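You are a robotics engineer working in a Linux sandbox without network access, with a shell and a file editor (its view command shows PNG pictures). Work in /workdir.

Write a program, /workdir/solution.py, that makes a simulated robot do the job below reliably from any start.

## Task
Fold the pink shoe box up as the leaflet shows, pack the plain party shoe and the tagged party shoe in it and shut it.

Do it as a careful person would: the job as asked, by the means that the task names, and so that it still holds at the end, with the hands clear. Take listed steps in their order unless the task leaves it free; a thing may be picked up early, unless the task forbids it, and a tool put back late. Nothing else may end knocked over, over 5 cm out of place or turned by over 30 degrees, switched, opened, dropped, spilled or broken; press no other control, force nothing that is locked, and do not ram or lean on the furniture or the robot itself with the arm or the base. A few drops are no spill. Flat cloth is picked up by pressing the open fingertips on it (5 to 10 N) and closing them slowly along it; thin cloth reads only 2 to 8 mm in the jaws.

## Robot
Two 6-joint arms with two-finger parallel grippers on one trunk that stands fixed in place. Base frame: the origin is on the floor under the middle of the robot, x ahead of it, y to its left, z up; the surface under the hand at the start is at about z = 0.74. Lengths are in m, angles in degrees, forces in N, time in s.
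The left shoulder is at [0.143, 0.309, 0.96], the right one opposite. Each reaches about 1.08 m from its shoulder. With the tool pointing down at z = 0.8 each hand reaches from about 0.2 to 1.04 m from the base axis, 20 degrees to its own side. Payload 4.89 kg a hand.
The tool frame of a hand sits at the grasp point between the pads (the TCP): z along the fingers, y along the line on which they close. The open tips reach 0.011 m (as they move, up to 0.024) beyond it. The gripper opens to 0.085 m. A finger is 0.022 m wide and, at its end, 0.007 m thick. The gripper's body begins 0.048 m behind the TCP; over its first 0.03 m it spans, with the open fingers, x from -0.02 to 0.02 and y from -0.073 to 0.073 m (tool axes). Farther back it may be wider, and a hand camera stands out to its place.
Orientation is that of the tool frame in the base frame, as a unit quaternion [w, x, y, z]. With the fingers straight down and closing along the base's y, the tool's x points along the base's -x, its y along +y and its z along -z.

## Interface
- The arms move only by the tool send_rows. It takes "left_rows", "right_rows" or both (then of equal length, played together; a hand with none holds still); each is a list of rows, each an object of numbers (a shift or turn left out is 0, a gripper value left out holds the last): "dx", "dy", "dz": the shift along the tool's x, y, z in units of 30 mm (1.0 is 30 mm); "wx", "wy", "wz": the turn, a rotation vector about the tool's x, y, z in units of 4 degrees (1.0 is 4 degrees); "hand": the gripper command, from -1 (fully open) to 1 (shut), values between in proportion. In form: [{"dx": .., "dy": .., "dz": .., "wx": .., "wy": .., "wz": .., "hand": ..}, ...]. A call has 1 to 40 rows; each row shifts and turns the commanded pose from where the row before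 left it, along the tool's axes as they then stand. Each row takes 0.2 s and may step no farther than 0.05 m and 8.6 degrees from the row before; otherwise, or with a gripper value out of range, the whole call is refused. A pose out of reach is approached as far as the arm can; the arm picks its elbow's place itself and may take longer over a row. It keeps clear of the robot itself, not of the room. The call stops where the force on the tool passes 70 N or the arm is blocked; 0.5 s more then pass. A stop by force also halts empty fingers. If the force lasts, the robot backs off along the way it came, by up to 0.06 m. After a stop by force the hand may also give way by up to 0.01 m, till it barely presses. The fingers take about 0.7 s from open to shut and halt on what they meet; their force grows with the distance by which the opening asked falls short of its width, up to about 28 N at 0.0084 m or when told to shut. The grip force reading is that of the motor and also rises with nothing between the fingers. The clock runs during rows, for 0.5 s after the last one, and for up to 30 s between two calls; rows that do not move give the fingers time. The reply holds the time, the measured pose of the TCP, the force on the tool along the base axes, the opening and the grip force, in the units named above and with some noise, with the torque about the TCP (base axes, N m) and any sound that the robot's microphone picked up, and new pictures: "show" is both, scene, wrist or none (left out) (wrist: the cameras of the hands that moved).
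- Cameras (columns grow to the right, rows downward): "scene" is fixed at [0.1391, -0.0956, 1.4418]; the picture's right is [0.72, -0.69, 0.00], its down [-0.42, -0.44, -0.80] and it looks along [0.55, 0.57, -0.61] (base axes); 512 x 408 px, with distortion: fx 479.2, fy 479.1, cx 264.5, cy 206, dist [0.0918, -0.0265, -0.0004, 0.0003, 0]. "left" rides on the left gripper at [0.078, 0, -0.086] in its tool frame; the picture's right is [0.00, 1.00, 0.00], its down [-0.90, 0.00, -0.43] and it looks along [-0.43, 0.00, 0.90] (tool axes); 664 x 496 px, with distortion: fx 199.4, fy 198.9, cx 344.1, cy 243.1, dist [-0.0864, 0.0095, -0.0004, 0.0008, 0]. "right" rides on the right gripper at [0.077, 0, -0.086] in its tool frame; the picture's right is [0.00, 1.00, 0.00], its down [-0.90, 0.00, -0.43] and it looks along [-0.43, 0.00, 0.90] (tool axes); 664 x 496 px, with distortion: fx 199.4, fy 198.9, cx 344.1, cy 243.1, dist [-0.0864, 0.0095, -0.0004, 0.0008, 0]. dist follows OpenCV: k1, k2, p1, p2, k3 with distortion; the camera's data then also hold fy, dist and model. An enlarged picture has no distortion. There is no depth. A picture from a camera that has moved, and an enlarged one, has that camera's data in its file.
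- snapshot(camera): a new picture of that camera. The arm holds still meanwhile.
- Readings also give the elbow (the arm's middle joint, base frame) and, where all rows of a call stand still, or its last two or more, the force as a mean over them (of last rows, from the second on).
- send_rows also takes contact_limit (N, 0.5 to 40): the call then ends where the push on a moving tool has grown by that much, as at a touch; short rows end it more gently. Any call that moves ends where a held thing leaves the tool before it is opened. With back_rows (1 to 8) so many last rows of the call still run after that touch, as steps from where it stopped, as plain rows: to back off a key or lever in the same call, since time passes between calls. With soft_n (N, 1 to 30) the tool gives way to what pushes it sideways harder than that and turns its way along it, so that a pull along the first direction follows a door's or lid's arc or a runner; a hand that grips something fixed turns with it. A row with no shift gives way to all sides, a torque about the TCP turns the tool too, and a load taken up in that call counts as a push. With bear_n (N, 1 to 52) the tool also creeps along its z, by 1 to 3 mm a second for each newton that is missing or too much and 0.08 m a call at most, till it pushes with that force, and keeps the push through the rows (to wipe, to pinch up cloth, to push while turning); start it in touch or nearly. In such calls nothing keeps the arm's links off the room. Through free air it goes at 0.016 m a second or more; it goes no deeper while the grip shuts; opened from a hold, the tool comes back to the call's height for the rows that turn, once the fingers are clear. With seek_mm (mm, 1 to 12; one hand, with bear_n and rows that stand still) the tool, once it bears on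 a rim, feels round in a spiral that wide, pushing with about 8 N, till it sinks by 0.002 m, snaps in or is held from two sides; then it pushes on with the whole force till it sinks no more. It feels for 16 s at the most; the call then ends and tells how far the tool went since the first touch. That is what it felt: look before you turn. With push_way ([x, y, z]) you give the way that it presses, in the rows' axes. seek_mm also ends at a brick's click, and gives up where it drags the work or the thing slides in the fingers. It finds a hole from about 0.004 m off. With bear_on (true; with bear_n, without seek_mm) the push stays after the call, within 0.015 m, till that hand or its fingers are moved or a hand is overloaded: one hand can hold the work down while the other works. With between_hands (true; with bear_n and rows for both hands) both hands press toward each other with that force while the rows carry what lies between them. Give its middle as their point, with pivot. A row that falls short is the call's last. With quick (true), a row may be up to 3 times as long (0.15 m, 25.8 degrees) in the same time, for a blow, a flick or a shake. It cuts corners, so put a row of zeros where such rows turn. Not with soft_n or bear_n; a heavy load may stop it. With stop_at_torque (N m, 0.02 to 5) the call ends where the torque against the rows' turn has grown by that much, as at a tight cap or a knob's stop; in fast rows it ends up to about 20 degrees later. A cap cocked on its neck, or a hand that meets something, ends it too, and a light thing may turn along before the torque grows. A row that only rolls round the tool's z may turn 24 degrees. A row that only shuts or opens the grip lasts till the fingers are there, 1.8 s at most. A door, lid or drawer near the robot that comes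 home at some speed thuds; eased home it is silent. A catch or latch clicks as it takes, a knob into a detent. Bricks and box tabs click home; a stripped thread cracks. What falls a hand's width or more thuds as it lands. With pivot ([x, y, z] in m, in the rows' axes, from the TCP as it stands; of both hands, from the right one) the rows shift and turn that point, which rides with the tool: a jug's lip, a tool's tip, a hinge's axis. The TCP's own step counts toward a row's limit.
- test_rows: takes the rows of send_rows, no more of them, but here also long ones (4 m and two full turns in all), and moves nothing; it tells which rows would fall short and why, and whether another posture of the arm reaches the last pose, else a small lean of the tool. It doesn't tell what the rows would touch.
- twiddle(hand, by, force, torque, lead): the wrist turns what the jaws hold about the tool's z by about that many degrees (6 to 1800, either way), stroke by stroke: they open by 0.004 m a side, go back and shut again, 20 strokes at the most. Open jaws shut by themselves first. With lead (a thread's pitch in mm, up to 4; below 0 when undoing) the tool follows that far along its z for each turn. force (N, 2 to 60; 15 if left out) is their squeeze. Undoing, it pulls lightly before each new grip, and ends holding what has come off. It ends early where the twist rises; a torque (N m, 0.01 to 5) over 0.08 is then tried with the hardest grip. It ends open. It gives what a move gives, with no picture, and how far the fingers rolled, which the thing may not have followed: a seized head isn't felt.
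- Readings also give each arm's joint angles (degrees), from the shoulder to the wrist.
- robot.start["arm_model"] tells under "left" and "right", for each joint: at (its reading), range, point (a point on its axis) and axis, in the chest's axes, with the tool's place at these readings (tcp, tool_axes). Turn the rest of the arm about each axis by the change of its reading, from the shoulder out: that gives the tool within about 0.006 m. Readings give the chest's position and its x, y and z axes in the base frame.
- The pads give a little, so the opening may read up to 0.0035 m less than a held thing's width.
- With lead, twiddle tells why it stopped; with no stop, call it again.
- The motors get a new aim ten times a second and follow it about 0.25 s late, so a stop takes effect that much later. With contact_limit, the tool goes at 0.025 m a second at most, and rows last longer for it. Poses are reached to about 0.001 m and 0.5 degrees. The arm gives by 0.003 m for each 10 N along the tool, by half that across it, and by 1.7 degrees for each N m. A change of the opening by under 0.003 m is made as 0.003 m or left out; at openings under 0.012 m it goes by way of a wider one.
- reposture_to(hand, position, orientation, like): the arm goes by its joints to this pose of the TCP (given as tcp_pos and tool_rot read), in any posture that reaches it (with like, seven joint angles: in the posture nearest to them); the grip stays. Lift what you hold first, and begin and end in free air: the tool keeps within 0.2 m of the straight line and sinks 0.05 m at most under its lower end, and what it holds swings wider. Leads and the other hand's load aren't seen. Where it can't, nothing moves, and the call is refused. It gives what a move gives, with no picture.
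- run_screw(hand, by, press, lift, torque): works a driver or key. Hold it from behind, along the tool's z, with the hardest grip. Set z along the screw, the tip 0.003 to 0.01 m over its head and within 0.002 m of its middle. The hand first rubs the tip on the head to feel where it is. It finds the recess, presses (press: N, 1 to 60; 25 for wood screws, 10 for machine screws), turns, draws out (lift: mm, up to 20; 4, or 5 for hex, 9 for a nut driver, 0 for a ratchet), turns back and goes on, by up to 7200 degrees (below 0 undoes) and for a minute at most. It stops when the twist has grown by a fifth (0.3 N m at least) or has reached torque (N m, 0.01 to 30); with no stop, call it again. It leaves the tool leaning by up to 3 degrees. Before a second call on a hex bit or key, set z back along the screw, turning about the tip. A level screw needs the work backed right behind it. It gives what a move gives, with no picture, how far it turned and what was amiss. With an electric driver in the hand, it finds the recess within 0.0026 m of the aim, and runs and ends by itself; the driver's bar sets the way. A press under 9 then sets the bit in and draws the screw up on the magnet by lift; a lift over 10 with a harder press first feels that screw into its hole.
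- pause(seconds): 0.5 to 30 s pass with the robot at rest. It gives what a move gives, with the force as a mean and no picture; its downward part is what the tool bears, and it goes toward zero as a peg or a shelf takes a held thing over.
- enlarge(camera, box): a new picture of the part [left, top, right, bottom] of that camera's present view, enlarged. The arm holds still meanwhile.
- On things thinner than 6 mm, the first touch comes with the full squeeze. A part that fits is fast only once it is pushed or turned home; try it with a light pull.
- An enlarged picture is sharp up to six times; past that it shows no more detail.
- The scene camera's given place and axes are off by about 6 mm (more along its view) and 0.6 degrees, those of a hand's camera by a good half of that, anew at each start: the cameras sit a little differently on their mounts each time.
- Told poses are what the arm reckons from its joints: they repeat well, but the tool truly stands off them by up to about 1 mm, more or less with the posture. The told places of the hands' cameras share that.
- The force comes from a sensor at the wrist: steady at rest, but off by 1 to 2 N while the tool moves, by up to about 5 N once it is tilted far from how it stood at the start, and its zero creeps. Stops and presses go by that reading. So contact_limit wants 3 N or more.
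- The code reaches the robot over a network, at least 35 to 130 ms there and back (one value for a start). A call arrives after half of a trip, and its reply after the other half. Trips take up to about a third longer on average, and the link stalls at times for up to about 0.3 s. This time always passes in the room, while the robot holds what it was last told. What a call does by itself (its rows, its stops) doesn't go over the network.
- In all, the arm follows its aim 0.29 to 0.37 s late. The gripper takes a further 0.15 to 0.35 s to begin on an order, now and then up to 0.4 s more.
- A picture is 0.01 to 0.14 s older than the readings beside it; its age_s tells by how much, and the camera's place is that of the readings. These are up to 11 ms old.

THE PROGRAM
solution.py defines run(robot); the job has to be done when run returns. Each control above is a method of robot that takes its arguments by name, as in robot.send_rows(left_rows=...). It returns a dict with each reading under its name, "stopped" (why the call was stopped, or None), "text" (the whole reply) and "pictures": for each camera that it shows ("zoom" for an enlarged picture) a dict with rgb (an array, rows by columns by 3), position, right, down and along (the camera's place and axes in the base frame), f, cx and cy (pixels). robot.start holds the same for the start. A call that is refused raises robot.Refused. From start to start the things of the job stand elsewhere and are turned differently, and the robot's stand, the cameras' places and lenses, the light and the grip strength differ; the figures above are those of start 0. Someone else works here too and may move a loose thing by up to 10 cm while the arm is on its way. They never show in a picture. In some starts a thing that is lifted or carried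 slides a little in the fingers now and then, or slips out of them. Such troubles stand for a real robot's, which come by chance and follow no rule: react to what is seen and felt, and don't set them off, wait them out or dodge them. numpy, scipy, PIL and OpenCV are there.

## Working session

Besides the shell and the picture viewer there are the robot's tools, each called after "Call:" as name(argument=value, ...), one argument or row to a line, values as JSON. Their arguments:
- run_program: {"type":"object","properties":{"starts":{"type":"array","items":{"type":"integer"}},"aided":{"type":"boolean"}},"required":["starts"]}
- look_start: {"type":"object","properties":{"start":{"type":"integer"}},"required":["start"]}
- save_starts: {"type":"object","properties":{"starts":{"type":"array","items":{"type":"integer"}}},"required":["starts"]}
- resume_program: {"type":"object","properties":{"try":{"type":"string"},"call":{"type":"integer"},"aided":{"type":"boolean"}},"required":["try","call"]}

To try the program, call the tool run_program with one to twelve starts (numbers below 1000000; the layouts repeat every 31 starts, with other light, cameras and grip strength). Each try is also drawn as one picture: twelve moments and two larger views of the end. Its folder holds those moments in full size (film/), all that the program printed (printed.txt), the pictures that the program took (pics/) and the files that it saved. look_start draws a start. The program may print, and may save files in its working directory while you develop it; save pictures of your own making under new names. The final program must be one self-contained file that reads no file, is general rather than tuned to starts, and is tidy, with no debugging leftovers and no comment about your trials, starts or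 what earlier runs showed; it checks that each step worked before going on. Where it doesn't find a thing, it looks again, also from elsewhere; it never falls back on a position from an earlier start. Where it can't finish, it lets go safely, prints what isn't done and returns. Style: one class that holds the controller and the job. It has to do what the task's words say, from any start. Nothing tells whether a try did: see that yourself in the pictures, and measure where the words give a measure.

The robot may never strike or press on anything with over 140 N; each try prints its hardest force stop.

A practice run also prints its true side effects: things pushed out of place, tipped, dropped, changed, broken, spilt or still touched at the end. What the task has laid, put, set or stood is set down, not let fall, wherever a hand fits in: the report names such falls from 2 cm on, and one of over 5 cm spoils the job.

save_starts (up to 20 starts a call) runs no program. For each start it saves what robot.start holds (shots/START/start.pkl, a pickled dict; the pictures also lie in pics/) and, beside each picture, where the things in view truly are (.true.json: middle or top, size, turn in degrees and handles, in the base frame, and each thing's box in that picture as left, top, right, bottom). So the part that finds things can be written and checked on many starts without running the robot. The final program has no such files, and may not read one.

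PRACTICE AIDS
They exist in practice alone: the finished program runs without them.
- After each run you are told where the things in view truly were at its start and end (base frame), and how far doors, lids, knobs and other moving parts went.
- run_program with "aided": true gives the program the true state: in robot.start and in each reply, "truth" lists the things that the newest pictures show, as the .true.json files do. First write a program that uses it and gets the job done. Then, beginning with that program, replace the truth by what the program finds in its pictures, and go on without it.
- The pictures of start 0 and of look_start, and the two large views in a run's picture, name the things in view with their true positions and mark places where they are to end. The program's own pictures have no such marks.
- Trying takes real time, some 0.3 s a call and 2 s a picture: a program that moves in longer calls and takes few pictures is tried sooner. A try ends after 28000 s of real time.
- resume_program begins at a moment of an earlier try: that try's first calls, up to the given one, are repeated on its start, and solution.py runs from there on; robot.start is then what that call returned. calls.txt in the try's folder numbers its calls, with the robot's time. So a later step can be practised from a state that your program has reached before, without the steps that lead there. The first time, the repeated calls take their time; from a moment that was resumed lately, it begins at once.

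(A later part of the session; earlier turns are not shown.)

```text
truly, at the start (base frame, m): pink shoe box middle [0.71, 0.009, 0.741], turned -141.0 degrees; plain party shoe middle [1.001, -0.032, 0.76], turned -38.0 degrees; pink shoe box inside top [0.712, 0.006, 0.743], turned -141.0 degrees; tagged party shoe middle [0.686, -0.334, 0.76], turned -64.0 degrees; pink shoe box front wall middle [0.647, 0.087, 0.741], turned to 0.0 degrees (shut 90.0, open 0.0); pink shoe box right front ear middle [0.542, 0.001, 0.741], turned to -0.0 degrees (shut 90.0, open 0.0); pink shoe box left front ear middle [0.753, 0.172, 0.741], turned to -0.0 degrees (shut 90.0, open 0.0); pink shoe box right lid wing middle [0.742, -0.223, 0.741], turned to 0.0 degrees (shut 90.0, open 0.0); pink shoe box right outer wall middle [0.601, -0.079, 0.741], turned to 0.0 degrees (shut 90.0, open 0.0); pink shoe box right back ear middle [0.666, -0.154, 0.741], turned to 0.0 degrees (shut 90.0, open 0.0); pink shoe box left outer wall middle [0.819, 0.097, 0.741], turned to 0.0 degrees (shut 90.0, open 0.0); pink shoe box right wall top middle [0.574, -0.101, 0.741], turned to 0.0 degrees (shut 90.0, open 0.0); pink shoe box left wall top middle [0.846, 0.119, 0.741], turned to 0.0 degrees (shut 90.0, open 0.0); pink shoe box right inner wall middle [0.547, -0.122, 0.741], turned to 0.0 degrees (shut 90.0, open 0.0); pink shoe box lid middle [0.835, -0.146, 0.741], turned to -0.0 degrees (shut 90.0, open 0.0); pink shoe box back wall middle [0.773, -0.069, 0.741], turned to -0.0 degrees (shut 90.0, open 0.0)
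truly, at the end (base frame, m): pink shoe box right wall top middle [0.588, -0.13, 0.805], turned to 81.2 degrees (shut 90.0, open 0.0); pink shoe box left wall top middle [0.666, 0.065, 0.805], turned to 83.8 degrees (shut 90.0, open 0.0); pink shoe box right lid wing middle [0.59, -0.123, 0.78], turned to 88.6 degrees (shut 90.0, open 0.0); pink shoe box left lid wing middle [0.662, 0.059, 0.78], turned to 87.9 degrees (shut 90.0, open 0.0); pink shoe box right outer wall middle [0.587, -0.133, 0.773], turned to 89.6 degrees (shut 90.0, open 0.0); pink shoe box right inner wall middle [0.589, -0.127, 0.774], turned to 98.4 degrees (shut 90.0, open 0.0); pink shoe box left outer wall middle [0.667, 0.068, 0.773], turned to 89.6 degrees (shut 90.0, open 0.0); pink shoe box left inner wall middle [0.665, 0.062, 0.774], turned to 96.5 degrees (shut 90.0, open 0.0); pink shoe box lid middle [0.627, -0.032, 0.803], turned to 89.9 degrees (shut 90.0, open 0.0); pink shoe box tuck flap middle [0.565, -0.008, 0.774], turned to 89.8 degrees (shut 90.0, open 0.0); pink shoe box front wall middle [0.562, -0.007, 0.773], turned to 89.2 degrees (shut 90.0, open 0.0); pink shoe box back wall middle [0.69, -0.058, 0.773], turned to 91.2 degrees (shut 90.0, open 0.0); steel shank middle [0.557, -0.524, 0.779], turned 135.0 degrees; leather sole middle [0.473, -0.552, 0.782], turned 135.0 degrees
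truly, parts that move: pink shoe box front wall turns from 90 (shut) to 0 (open) degrees: 0 at the start, 0 to 152.8 on the way, 89.2 at the end; pink shoe box right front ear turns from 90 (shut) to 0 (open) degrees: -0 at the start, -51.3 to 158.2 on the way, 89.6 at the end; pink shoe box left front ear turns from 90 (shut) to 0 (open) degrees: -0 at the start, -51.3 to 160.2 on the way, 89.6 at the end; pink shoe box right lid wing turns from 90 (shut) to 0 (open) degrees: 0 at the start, -0.3 to 94.8 on the way, 88.6 at the end; pink shoe box right outer wall turns from 90 (shut) to 0 (open) degrees: 0 at the start, -0.1 to 90.5 on the way, 89.6 at the end; pink shoe box right back ear turns from 90 (shut) to 0 (open) degrees: 0 at the start, -68.3 to 155.8 on the way, 89.6 at the end; pink shoe box left outer wall turns from 90 (shut) to 0 (open) degrees: 0 at the start, 0 to 90.5 on the way, 89.6 at the end; pink shoe box right wall top turns from 90 (shut) to 0 (open) degrees: 0 at the start, 0 to 86 on the way, 81.2 at the end
The box is folded, packed and shut.

start 454: the program ran to its end; ended at 896 s after 417 calls; force stops 0; side effects: none; picture: runs/122_start454/film.png
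truly, at the start (base frame, m): pink shoe box middle [0.372, 0.426, 0.741], turned -67.0 degrees; plain party shoe middle [0.619, 0.697, 0.76], turned 2.0 degrees; pink shoe box inside top [0.375, 0.427, 0.743], turned -67.0 degrees; tagged party shoe middle [0.578, 0.189, 0.76], turned 2.0 degrees; leather sole middle [0.625, -0.105, 0.782], turned 180.0 degrees; steel shank middle [0.665, -0.027, 0.779], turned 180.0 degrees; pink shoe box left lid wing middle [0.51, 0.616, 0.741], turned to 0.0 degrees (shut 90.0, open 0.0); pink shoe box left back ear middle [0.41, 0.59, 0.741], turned to 0.0 degrees (shut 90.0, open 0.0); sole rest middle [0.625, -0.08, 0.77], turned -180.0 degrees; pink shoe box lid middle [0.555, 0.504, 0.741], turned to -0.0 degrees (shut 90.0, open 0.0); pink shoe box back wall middle [0.464, 0.465, 0.741], turned to -0.0 degrees (shut 90.0, open 0.0); unsoled court shoe middle [0.625, -0.229, 0.83], turned -180.0 degrees; pink shoe box left outer wall middle [0.317, 0.555, 0.741], turned to 0.0 degrees (shut 90.0, open 0.0); pink shoe box left wall top middle [0.303, 0.587, 0.741], turned to 0.0 degrees (shut 90.0, open 0.0); pink shoe box left inner wall middle [0.29, 0.618, 0.741], turned to 0.0 degrees (shut 90.0, open 0.0); pink shoe box tuck flap middle [0.643, 0.541, 0.741], turned to -0.0 degrees (shut 90.0, open 0.0)
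truly, at the end (base frame, m): pink shoe box middle [0.588, 0.214, 0.741], turned -66.0 degrees; plain party shoe middle [0.618, 0.231, 0.763], turned -60.0 degrees; pink shoe box inside top [0.591, 0.216, 0.743], turned -66.0 degrees; tagged party shoe middle [0.552, 0.201, 0.763], turned 112.0 degrees; pink shoe box right lid wing middle [0.651, 0.126, 0.861], turned to 67.0 degrees (shut 90.0, open 0.0); pink shoe box tuck flap middle [0.581, 0.211, 0.942], turned to 42.0 degrees (shut 90.0, open 0.0); pink shoe box left lid wing middle [0.566, 0.325, 0.862], turned to 55.0 degrees (shut 90.0, open 0.0); pink shoe box right wall top middle [0.63, 0.118, 0.805], turned to 88.7 degrees (shut 90.0, open 0.0); pink shoe box lid middle [0.627, 0.231, 0.867], turned to 20.6 degrees (shut 90.0, open 0.0); pink shoe box left wall top middle [0.545, 0.31, 0.805], turned to 90.1 degrees (shut 90.0, open 0.0); pink shoe box right outer wall middle [0.631, 0.115, 0.773], turned to 89.5 degrees (shut 90.0, open 0.0); pink shoe box right inner wall middle [0.629, 0.121, 0.774], turned to 90.7 degrees (shut 90.0, open 0.0); pink shoe box left front ear middle [0.511, 0.295, 0.772], turned to 89.6 degrees (shut 90.0, open 0.0); pink shoe box left outer wall middle [0.544, 0.313, 0.773], turned to 89.6 degrees (shut 90.0, open 0.0); pink shoe box left inner wall middle [0.547, 0.307, 0.773], turned to 89.2 degrees (shut 90.0, open 0.0); steel shank middle [0.665, -0.027, 0.779], turned 180.0 degrees
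truly, parts that move: pink shoe box left lid wing turns from 90 (shut) to 0 (open) degrees: 0 at the start, 0 to 95.8 on the way, 55 at the end; pink shoe box left back ear turns from 90 (shut) to 0 (open) degrees: 0 at the start, -52.5 to 158.6 on the way, 89.6 at the end; pink shoe box lid turns from 90 (shut) to 0 (open) degrees: -0 at the start, -0.5 to 44.4 on the way, 20.6 at the end; pink shoe box back wall turns from 90 (shut) to 0 (open) degrees: -0 at the start, -0.2 to 154.4 on the way, 91.2 at the end; pink shoe box left outer wall turns from 90 (shut) to 0 (open) degrees: 0 at the start, -0.1 to 90.6 on the way, 89.6 at the end; pink shoe box left wall top turns from 90 (shut) to 0 (open) degrees: 0 at the start, -0.8 to 92.7 on the way, 90.1 at the end; pink shoe box left inner wall turns from 90 (shut) to 0 (open) degrees: 0 at the start, 0 to 132.6 on the way, 89.2 at the end; pink shoe box tuck flap turns from 90 (shut) to 0 (open) degrees: -0 at the start, -1.2 to 73.3 on the way, 42 at the end
Stopped: the lid is not shut. Not done: shutting the lid.

start 455: the program ran to its end; ended at 846 s after 376 calls; force stops 0; side effects: none; picture: runs/122_start455/film.png
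truly, at the start (base frame, m): pink shoe box middle [0.682, -0.166, 0.741], turned -128.0 degrees; plain party shoe middle [0.994, -0.123, 0.76], turned -44.0 degrees; pink shoe box inside top [0.686, -0.168, 0.743], turned -128.0 degrees; tagged party shoe middle [0.669, -0.492, 0.76], turned -51.0 degrees; pink shoe box right inner wall middle [0.554, -0.331, 0.741], turned to 0.0 degrees (shut 90.0, open 0.0); pink shoe box right wall top middle [0.575, -0.304, 0.741], turned to 0.0 degrees (shut 90.0, open 0.0); pink shoe box right outer wall middle [0.597, -0.276, 0.741], turned to 0.0 degrees (shut 90.0, open 0.0); pink shoe box right front ear middle [0.521, -0.213, 0.741], turned to -0.0 degrees (shut 90.0, open 0.0); pink shoe box right back ear middle [0.678, -0.334, 0.741], turned to 0.0 degrees (shut 90.0, open 0.0); pink shoe box left front ear middle [0.687, 0.003, 0.741], turned to -0.0 degrees (shut 90.0, open 0.0); pink shoe box front wall middle [0.603, -0.104, 0.741], turned to 0.0 degrees (shut 90.0, open 0.0); pink shoe box right lid wing middle [0.768, -0.384, 0.741], turned to 0.0 degrees (shut 90.0, open 0.0); steel shank middle [0.557, -0.666, 0.779], turned 135.0 degrees; pink shoe box left outer wall middle [0.768, -0.055, 0.741], turned to 0.0 degrees (shut 90.0, open 0.0); leather sole middle [0.474, -0.693, 0.782], turned 135.0 degrees; pink shoe box left wall top middle [0.79, -0.027, 0.741], turned to 0.0 degrees (shut 90.0, open 0.0)
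truly, at the end (base frame, m): pink shoe box middle [0.69, -0.122, 0.741], turned -113.0 degrees; pink shoe box right wall top middle [0.649, -0.219, 0.805], turned to 88.1 degrees (shut 90.0, open 0.0); pink shoe box left wall top middle [0.732, -0.025, 0.805], turned to 87.3 degrees (shut 90.0, open 0.0); pink shoe box right lid wing middle [0.651, -0.211, 0.78], turned to 88.0 degrees (shut 90.0, open 0.0); pink shoe box left lid wing middle [0.728, -0.031, 0.78], turned to 87.9 degrees (shut 90.0, open 0.0); pink shoe box right outer wall middle [0.648, -0.222, 0.773], turned to 89.6 degrees (shut 90.0, open 0.0); pink shoe box right inner wall middle [0.65, -0.216, 0.774], turned to 92.2 degrees (shut 90.0, open 0.0); pink shoe box left outer wall middle [0.733, -0.022, 0.773], turned to 89.6 degrees (shut 90.0, open 0.0); pink shoe box left inner wall middle [0.73, -0.028, 0.774], turned to 93.1 degrees (shut 90.0, open 0.0); pink shoe box lid middle [0.69, -0.122, 0.803], turned to 89.8 degrees (shut 90.0, open 0.0); pink shoe box tuck flap middle [0.629, -0.096, 0.774], turned to 89.8 degrees (shut 90.0, open 0.0); pink shoe box front wall middle [0.626, -0.095, 0.773], turned to 89.1 degrees (shut 90.0, open 0.0); pink shoe box back wall middle [0.753, -0.149, 0.773], turned to 91.2 degrees (shut 90.0, open 0.0)
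truly, parts that move: pink shoe box right inner wall turns from 90 (shut) to 0 (open) degrees: 0 at the start, 0 to 128.1 on the way, 92.2 at the end; pink shoe box right wall top turns from 90 (shut) to 0 (open) degrees: 0 at the start, 0 to 92.6 on the way, 88.1 at the end; pink shoe box right outer wall turns from 90 (shut) to 0 (open) degrees: 0 at the start, -0.1 to 90.5 on the way, 89.6 at the end; pink shoe box right front ear turns from 90 (shut) to 0 (open) degrees: -0 at the start, -45.4 to 157.5 on the way, 89.6 at the end; pink shoe box right back ear turns from 90 (shut) to 0 (open) degrees: 0 at the start, -69 to 154.3 on the way, 89.6 at the end; pink shoe box left front ear turns from 90 (shut) to 0 (open) degrees: -0 at the start, -45.4 to 157.8 on the way, 89.6 at the end; pink shoe box front wall turns from 90 (shut) to 0 (open) degrees: 0 at the start, 0 to 151.2 on the way, 89.1 at the end; pink shoe box right lid wing turns from 90 (shut) to 0 (open) degrees: 0 at the start, -0.3 to 94.4 on the way, 88 at the end
The box is folded, packed and shut.

start 456: the program ran to its end; ended at 745 s after 328 calls; force stops 0; side effects: none; picture: runs/122_start456/film.png
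truly, at the start (base frame, m): pink shoe box middle [0.641, -0.011, 0.741], turned -116.0 degrees; plain party shoe middle [0.952, 0.031, 0.76], turned -40.0 degrees; pink shoe box inside top [0.644, -0.013, 0.743], turned -116.0 degrees; tagged party shoe middle [0.544, -0.31, 0.76], turned -61.0 degrees; pink shoe box right inner wall middle [0.55, -0.2, 0.741], turned to 0.0 degrees (shut 90.0, open 0.0); pink shoe box right wall top middle [0.565, -0.169, 0.741], turned to 0.0 degrees (shut 90.0, open 0.0); pink shoe box right outer wall middle [0.58, -0.138, 0.741], turned to 0.0 degrees (shut 90.0, open 0.0); pink shoe box right back ear middle [0.671, -0.177, 0.741], turned to 0.0 degrees (shut 90.0, open 0.0); pink shoe box right front ear middle [0.492, -0.091, 0.741], turned to -0.0 degrees (shut 90.0, open 0.0); pink shoe box left front ear middle [0.611, 0.154, 0.741], turned to -0.0 degrees (shut 90.0, open 0.0); pink shoe box front wall middle [0.551, 0.032, 0.741], turned to 0.0 degrees (shut 90.0, open 0.0); pink shoe box right lid wing middle [0.77, -0.208, 0.741], turned to 0.0 degrees (shut 90.0, open 0.0); pink shoe box left outer wall middle [0.702, 0.115, 0.741], turned to 0.0 degrees (shut 90.0, open 0.0); steel shank middle [0.486, -0.524, 0.779], turned 135.0 degrees; pink shoe box left wall top middle [0.717, 0.146, 0.741], turned to 0.0 degrees (shut 90.0, open 0.0); pink shoe box back wall middle [0.732, -0.055, 0.741], turned to -0.0 degrees (shut 90.0, open 0.0)
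truly, at the end (base frame, m): pink shoe box right wall top middle [0.565, -0.119, 0.805], turned to 86.2 degrees (shut 90.0, open 0.0); pink shoe box left wall top middle [0.646, 0.076, 0.805], turned to 87.5 degrees (shut 90.0, open 0.0); pink shoe box right lid wing middle [0.567, -0.111, 0.779], turned to 88.8 degrees (shut 90.0, open 0.0); pink shoe box left lid wing middle [0.642, 0.07, 0.779], turned to 87.9 degrees (shut 90.0, open 0.0); pink shoe box right outer wall middle [0.564, -0.122, 0.773], turned to 89.6 degrees (shut 90.0, open 0.0); pink shoe box right inner wall middle [0.567, -0.115, 0.774], turned to 93.3 degrees (shut 90.0, open 0.0); pink shoe box left outer wall middle [0.647, 0.079, 0.773], turned to 89.6 degrees (shut 90.0, open 0.0); pink shoe box left inner wall middle [0.645, 0.073, 0.774], turned to 92.9 degrees (shut 90.0, open 0.0); pink shoe box lid middle [0.606, -0.021, 0.803], turned to 90.0 degrees (shut 90.0, open 0.0); pink shoe box tuck flap middle [0.544, 0.004, 0.773], turned to 89.6 degrees (shut 90.0, open 0.0); pink shoe box front wall middle [0.541, 0.005, 0.773], turned to 89.1 degrees (shut 90.0, open 0.0); pink shoe box back wall middle [0.669, -0.047, 0.773], turned to 91.2 degrees (shut 90.0, open 0.0); steel shank middle [0.486, -0.524, 0.779], turned 135.0 degrees
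truly, parts that move: pink shoe box right inner wall turns from 90 (shut) to 0 (open) degrees: 0 at the start, 0 to 125.3 on the way, 93.3 at the end; pink shoe box right wall top turns from 90 (shut) to 0 (open) degrees: 0 at the start, 0 to 89.7 on the way, 86.2 at the end; pink shoe box right outer wall turns from 90 (shut) to 0 (open) degrees: 0 at the start, 0 to 90.6 on the way, 89.6 at the end; pink shoe box right back ear turns from 90 (shut) to 0 (open) degrees: 0 at the start, -60.6 to 154.1 on the way, 89.6 at the end; pink shoe box right front ear turns from 90 (shut) to 0 (open) degrees: -0 at the start, -48.2 to 156.3 on the way, 89.6 at the end; pink shoe box left front ear turns from 90 (shut) to 0 (open) degrees: -0 at the start, -48.2 to 159.5 on the way, 89.6 at the end; pink shoe box front wall turns from 90 (shut) to 0 (open) degrees: 0 at the start, 0 to 151.9 on the way, 89.1 at the end; pink shoe box right lid wing turns from 90 (shut) to 0 (open) degrees: 0 at the start, 0 to 96.1 on the way, 88.8 at the end
The box is folded, packed and shut.
```

```bash
cd /workdir/runs; f(){ sed -n "$2p" $1/calls.txt | awk '{printf "%s:%.1f:%s ", $1,$2-p,substr($4,1,2); p=$2}'; echo; echo; }; f 122_start431 40,100; f 122_start454 325,417; f 122_start434 300,392; f 122_start427 318,353; head -3 122_start431/calls.txt; ls 122_start434/pics | grep png | tail -32 | tr '\n' ' '
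```

```text
40:71.8:se 41:5.5:se 42:1.9:se 43:12.5:pa 44:3.5:se 45:1.6:se 46:3.8:se 47:0.0:sn 48:0.1:sn 49:0.5:sn 50:0.0:sn 51:4.8:se 52:0.1:sn 53:0.1:sn 54:2.0:se 55:1.5:se 56:2.9:se 57:1.5:se 58:1.3:se 59:3.5:se 60:0.0:sn 61:0.1:sn 62:3.9:se 63:0.0:sn 64:0.1:sn 65:2.0:se 66:2.1:se 67:3.3:se 68:3.5:se 69:1.8:se 70:1.5:se 71:1.6:se 72:1.2:se 73:1.6:se 74:1.5:se 75:1.7:se 76:3.5:se 77:0.0:sn 78:0.2:sn 79:3.9:se 80:0.0:sn 81:0.1:sn 82:1.6:se 83:1.5:se 84:1.5:se 85:1.3:se 86:3.5:se 87:0.1:sn 88:0.1:sn 89:3.8:se 90:0.0:sn 91:0.1:sn 92:1.6:se 93:1.5:se 94:1.5:se 95:1.3:se 96:3.5:se 97:0.0:sn 98:0.1:sn 99:1.7:se 

325:697.9:sn 326:2.7:se 327:2.1:se 328:4.4:se 329:12.6:pa 330:2.3:se 331:1.5:se 332:1.1:se 333:3.5:se 334:0.1:sn 335:0.1:sn 336:3.1:se 337:0.1:sn 338:0.1:sn 339:2.8:se 340:2.1:se 341:6.3:se 342:4.5:se 343:1.9:se 344:1.7:se 345:2.1:se 346:0.1:sn 347:3.2:se 348:1.5:se 349:1.5:se 350:1.7:se 351:6.4:se 352:1.5:se 353:1.5:se 354:0.8:se 355:1.5:se 356:0.9:se 357:0.9:se 358:4.8:se 359:2.3:se 360:0.1:sn 361:0.1:sn 362:3.0:se 363:2.7:se 364:0.1:sn 365:0.2:sn 366:3.0:se 367:2.1:se 368:4.1:se 369:4.7:se 370:2.3:se 371:1.7:se 372:2.1:se 373:0.1:sn 374:3.2:se 375:1.5:se 376:1.5:se 377:1.7:se 378:6.1:se 379:1.5:se 380:1.5:se 381:0.9:se 382:1.5:se 383:0.9:se 384:0.9:se 385:4.9:se 386:2.3:se 387:0.1:sn 388:0.1:sn 389:3.0:se 390:2.7:se 391:0.1:sn 392:0.1:sn 393:2.8:se 394:1.5:se 395:5.2:se 396:4.5:se 397:2.4:se 398:1.7:se 399:2.1:se 400:0.1:sn 401:3.2:se 402:1.5:se 403:1.5:se 404:1.7:se 405:6.1:se 406:1.5:se 407:1.5:se 408:0.9:se 409:1.5:se 410:0.9:se 411:0.9:se 412:4.9:se 413:2.3:se 414:0.1:sn 415:0.1:sn 416:2.9:se 417:1.4:se 

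300:668.5:se 301:2.4:se 302:0.1:sn 303:1.0:se 304:5.9:se 305:0.1:sn 306:1.5:se 307:4.5:se 308:0.1:sn 309:3.1:se 310:2.0:se 311:1.4:se 312:1.6:se 313:3.6:se 314:0.1:sn 315:0.1:sn 316:2.3:sn 317:0.1:sn 318:3.9:se 319:0.1:sn 320:0.2:sn 321:2.0:se 322:2.2:se 323:4.7:se 324:1.6:se 325:1.4:se 326:3.7:se 327:0.1:sn 328:0.1:sn 329:3.1:se 330:0.0:sn 331:0.2:sn 332:2.8:se 333:1.6:se 334:4.4:se 335:12.6:pa 336:2.4:se 337:1.6:se 338:1.2:se 339:3.6:se 340:0.1:sn 341:0.2:sn 342:3.1:se 343:0.1:sn 344:0.2:sn 345:2.8:se 346:2.3:se 347:6.3:se 348:4.6:se 349:2.4:se 350:1.8:se 351:2.2:se 352:0.1:sn 353:3.4:se 354:1.6:se 355:1.6:se 356:1.8:se 357:7.0:se 358:1.6:se 359:2.8:se 360:2.2:se 361:2.9:se 362:2.2:se 363:2.0:se 364:4.4:se 365:3.0:se 366:10.6:pa 367:2.8:se 368:3.2:se 369:0.1:sn 370:0.2:sn 371:3.0:se 372:3.6:se 373:0.1:sn 374:0.1:sn 375:5.7:se 376:10.6:pa 377:2.8:se 378:3.2:se 379:0.1:sn 380:0.1:sn 381:3.1:se 382:3.6:se 383:0.1:sn 384:0.1:sn 385:5.6:se 386:10.6:pa 387:2.8:se 388:3.2:se 389:0.1:sn 390:0.2:sn 391:3.0:se 392:1.4:se 

318:740.5:se 319:1.6:se 320:1.2:se 321:3.6:se 322:0.1:sn 323:0.1:sn 324:3.2:se 325:0.1:sn 326:0.1:sn 327:2.9:se 328:1.5:se 329:6.3:se 330:4.6:se 331:2.0:se 332:1.8:se 333:2.2:se 334:0.1:sn 335:3.5:se 336:1.6:se 337:1.6:se 338:1.8:se 339:7.0:se 340:1.5:se 341:2.8:se 342:2.2:se 343:2.2:se 344:2.2:se 345:2.0:se 346:4.4:se 347:3.0:se 348:10.6:pa 349:2.8:se 350:3.2:se 351:0.1:sn 352:0.1:sn 353:3.0:se 

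1 3.7 s send_rows
2 3.8 s snapshot
3 3.9 s snapshot
338_left.png 339_right.png 341_right.png 344_right.png 348_right.png 351_left.png 354_left.png 360_left.png 361_right.png 362_left.png 363_right.png 366_left.png 367_right.png 374_left.png 375_right.png 377_left.png 378_right.png 388_left.png 389_right.png 391_left.png 392_right.png 400_left.png 419_left.png 420_right.png 423_left.png 424_right.png 429_left.png 430_right.png 433_left.png 434_right.png 440_left.png 441_right.png 
```

View /workdir/runs/122_start431/film.png

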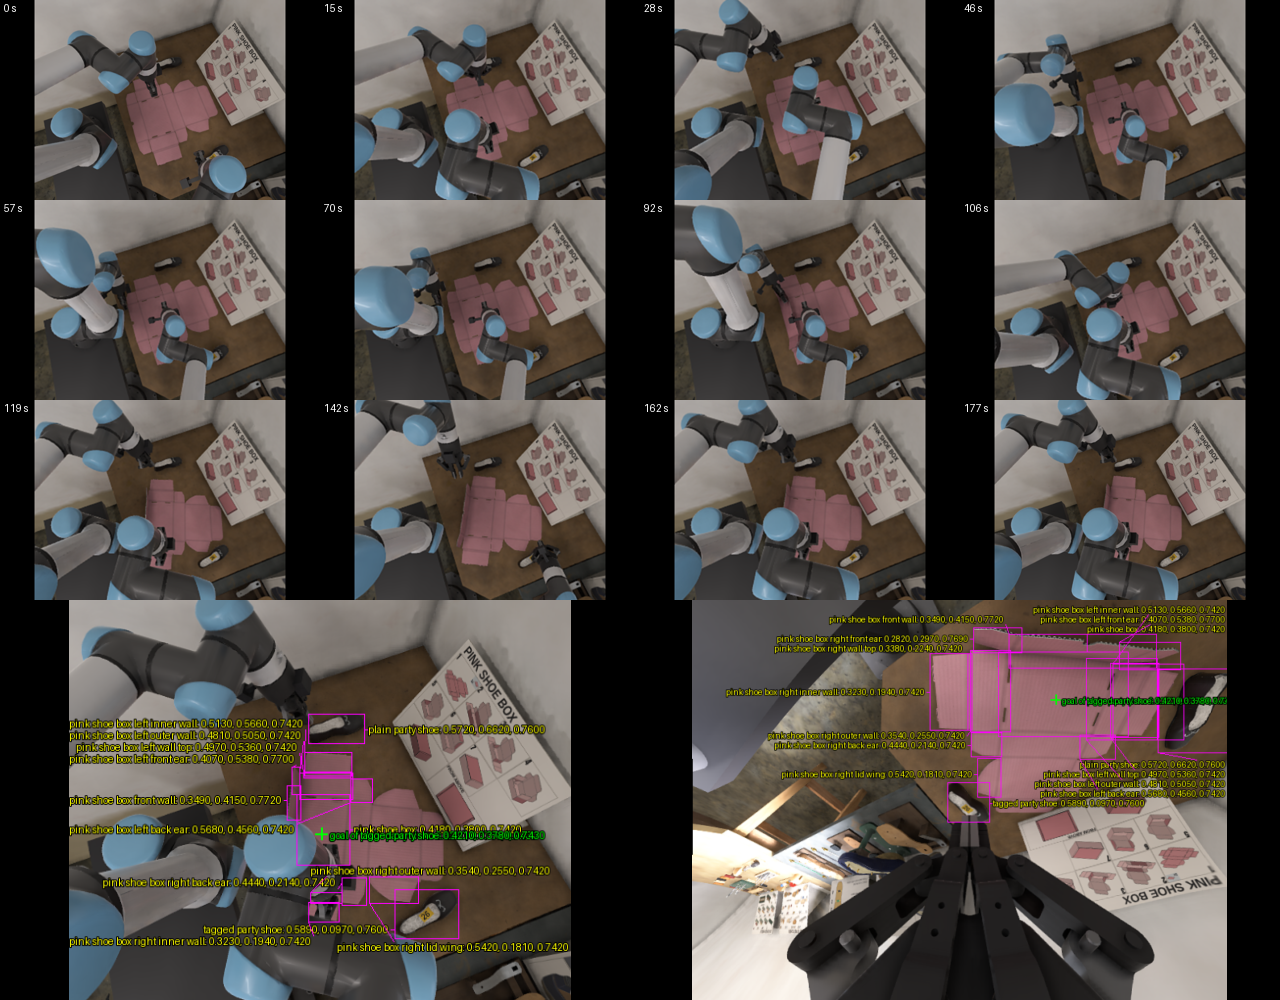

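```bash
cd /workdir/runs; sed -n '/=== shoes_in/,$p' 119_start61/log.txt | cut -c1-170 | grep -v shoe; echo; sed -n '/=== calibrate/,/=== walls/p' 115_start28/log.txt | cut -c1-200; cat ../dev/probe.txt; cd 122_start434/pics; python3 -c "
import cv2, numpy as np
ims=[cv2.imread(f)[:400] for f in ['419_left.png','420_right.png']]
cv2.imwrite('/workdir/pics/s.png', np.hstack(ims))
"
```

```text
[321] look 576/672 min0.80 d[0.2 0.1] ERR[-0.6 0.1] 0.1
arrange (575, -10, -22) [535.4 328.3 -14.9] -648.8 -> [544.4 154.3  26.9] -45.3 [] 0
[324] look 320/454 min0.62 d[1. 0.4] ERR[0.4 0.5] -0.0
[332] look 599/688 min0.82 d[1.7 0.4] ERR[0.5 1.4] 0.2
arrange (575, -10, -22) [545.8 155.5  27.2] -45.7 -> [542.8 155.5  27. ] -45.5 [] 0
[335] look 437/538 min0.81 d[0.1 0. ] ERR[0.6 1.4] 0.2
[339] tuck |l [ 44 0 198] F[ 2 -5 -0] w2.8
[345] look 713/776 min0.91 d[25.8 -1.1] ERR[-0.1 1.5] 0.5 T=42(42)
[348] look 271/380 min0.68 d[-0.1 -0.1] ERR[-0.2 1.4] 0.3
[351] wings |l [ 32 94 135] F[ 0 -1 2] w3.2 |r [ 33 -94 135] F[ 0 0 -2] w3.2
[351] NEAR right 70 (64.0, -532.0, 115.0)
[352] lid |l [-8 98 86] F[ 3 -5 0] w3.2 |r [ -7 -97 88] F[2 3 0] w3.2
[356] look 247/332 min0.74 d[2.2 1.2] ERR[-1.1 1. ] 0.9
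[358] touch |l [-28 21 175] F[ 1 -2 3] w49.9 |r [-10 -98 88] F[ 1 3 -1] w3.2
[358] NEAR right 70 (64.0, -536.0, 83.0)
[362] stop |l [-28 21 175] F[ 0 -2 3] w50.4 |r [ 81 -10 38] F[ 2 -1 -1] w0.0
[363] tuck |l [-40 21 138] F[-5 -1 7] w51.5 |r [ 81 -10 38] F[ 4 -2 -1] w0.0
[364] tuck |l [-37 20 113] F[-4 -2 5] w31.5 |r [ 82 -10 38] F[ 5 -2 0] w0.0
[365] tuck |l [-42 20 94] F[-4 -3 6] w33.1 |r [ 82 -10 38] F[ 5 -1 0] w0.0
[366] open |l [-55 20 85] F[ 2 -1 5] w54.7 |r [ 81 -10 37] F[ 0 -1 -0] w0.0
[369] shut |l [-60 21 49] F[ 1 -2 5] w54.5
[374] look 581/679 min0.85 d[-3.1 0.2] ERR[-1.1 0.7] 0.0 LW=88(89) L=93(91) RW=71(88) T=84
excess [np.int64(4), np.int64(132)]
=== shut [375] t=825
DONE

=== calibrate [17] t=34
front 1 True
[24] look 459/497 min0.90 d[-0. 0.1] ERR[1.4 0.1] -0.4
[28] look 300/331 min0.90 d[-0.1 0.7] ERR[1.4 0.7] -0.4
lifted 17.2 [-15.6   2.9   9.9] centre -2.2 low 1.8
[43] front bent |l [-31 75 32] F[-17 0 18] w0.0 err[-6 -0 6] |r [55 21 3] F[ 4 -5 39] w0.0 err[4 1 0]
[48] look 667/778 min0.81 d[ 2.9 -0.9] ERR[ 1.3 -0.4] -0.2 F=87(88)
[50] look 675/779 min0.81 d[ 0.1 -0. ] ERR[ 1.4 -0.4] -0.2
[50] shoe 1.76 [151.7 283.7 0. 1.8 0. ] ERRplain[2.2 1.4 0. ] -3 t0
[50] shoe 1.50 [ 206.8 -280.7 0. 19.4 0. ] ERRtagge[-0.9 -0.3 0. ] 6 t0
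arrange (630, 10, -45) [402.3 391.5  -4.2] -143.7 -> [408.3 364.5 -23.9] -71.9 [76.8 35.5] 0
[53] look 468/547 min0.82 d[ 0.3 -0.3] ERR[ 1.7 -0.7] -0.1
[61] look 734/776 min0.92 d[0.6 1.3] ERR[1.5 0. ] 0.3
arrange (630, 10, -45) [409.4 365.4 -23.7] -72.3 -> [406.4 365.4 -24.5] -72.0 [76.5 34.1] 0
[64] look 637/692 min0.87 d[0.1 0.3] ERR[1.6 0.3] 0.3
[68] NEAR right 49 (128.0, -591.0, 182.0)
[88] back bent |l [-10 205 7] F[-2 -6 35] w0.0 |r [ 22 -29 24] F[ 3 -5 13] w0.0 err[3 1 7]
[93] look 720/776 min0.91 d[-4.9 5.1] ERR[0.8 0.4] -0.1 B=94
=== walls [93] t=212
def long_rows(h, poses):
    p, R = d.aim[h]; out = []
    for q, S, _ in poses:
        out.append(dict(zip(('dx','dy','dz','wx','wy','wz'), [*(R.T @ (q - p) / 30).tolist(), *(Rotation.from_matrix(R.T @ S).as_rotvec(degrees=True) / 4).tolist()]))); p, R = q, S
    return out
def probe(**paths):
    n = max(map(len, paths.values()))
    t = d.robot.test_rows(**{h + '_rows': long_rows(h, p + p[-1:] * (n - len(p))) for h, p in paths.items()})['text']
    m = re.findall(r'(\w)\w+ hand would fall short.*?\(row (\d+): (.*?); short by ([\d.]+)', t)
    return '+'.join(f"{h}{r}{'B' if 'body' in w else 'A' if 'other' in w else 'J' if 'joint' in w else '?'}{1000 * float(s):.0f}" for h, r, w, s in m) or 'ok'
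```

View /workdir/pics/s.png

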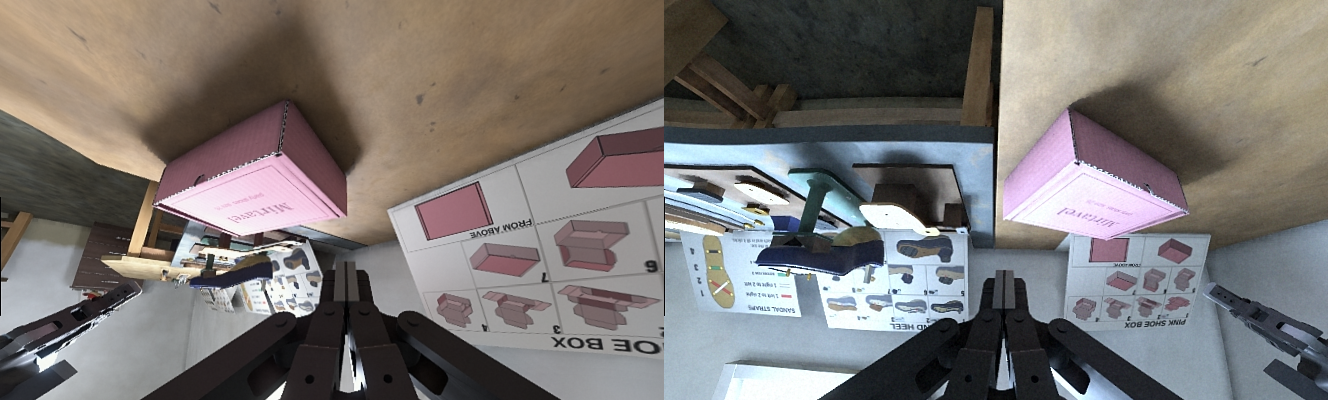

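```bash
cd /workdir; ls; wc -l dev/core.py dev/vision.py dev/steps.py solution.py
```

```text
dev
old
pics
runs
shots
solution.py
start0
   272 dev/core.py
   391 dev/vision.py
   747 dev/steps.py
  1403 solution.py
  2813 total
```

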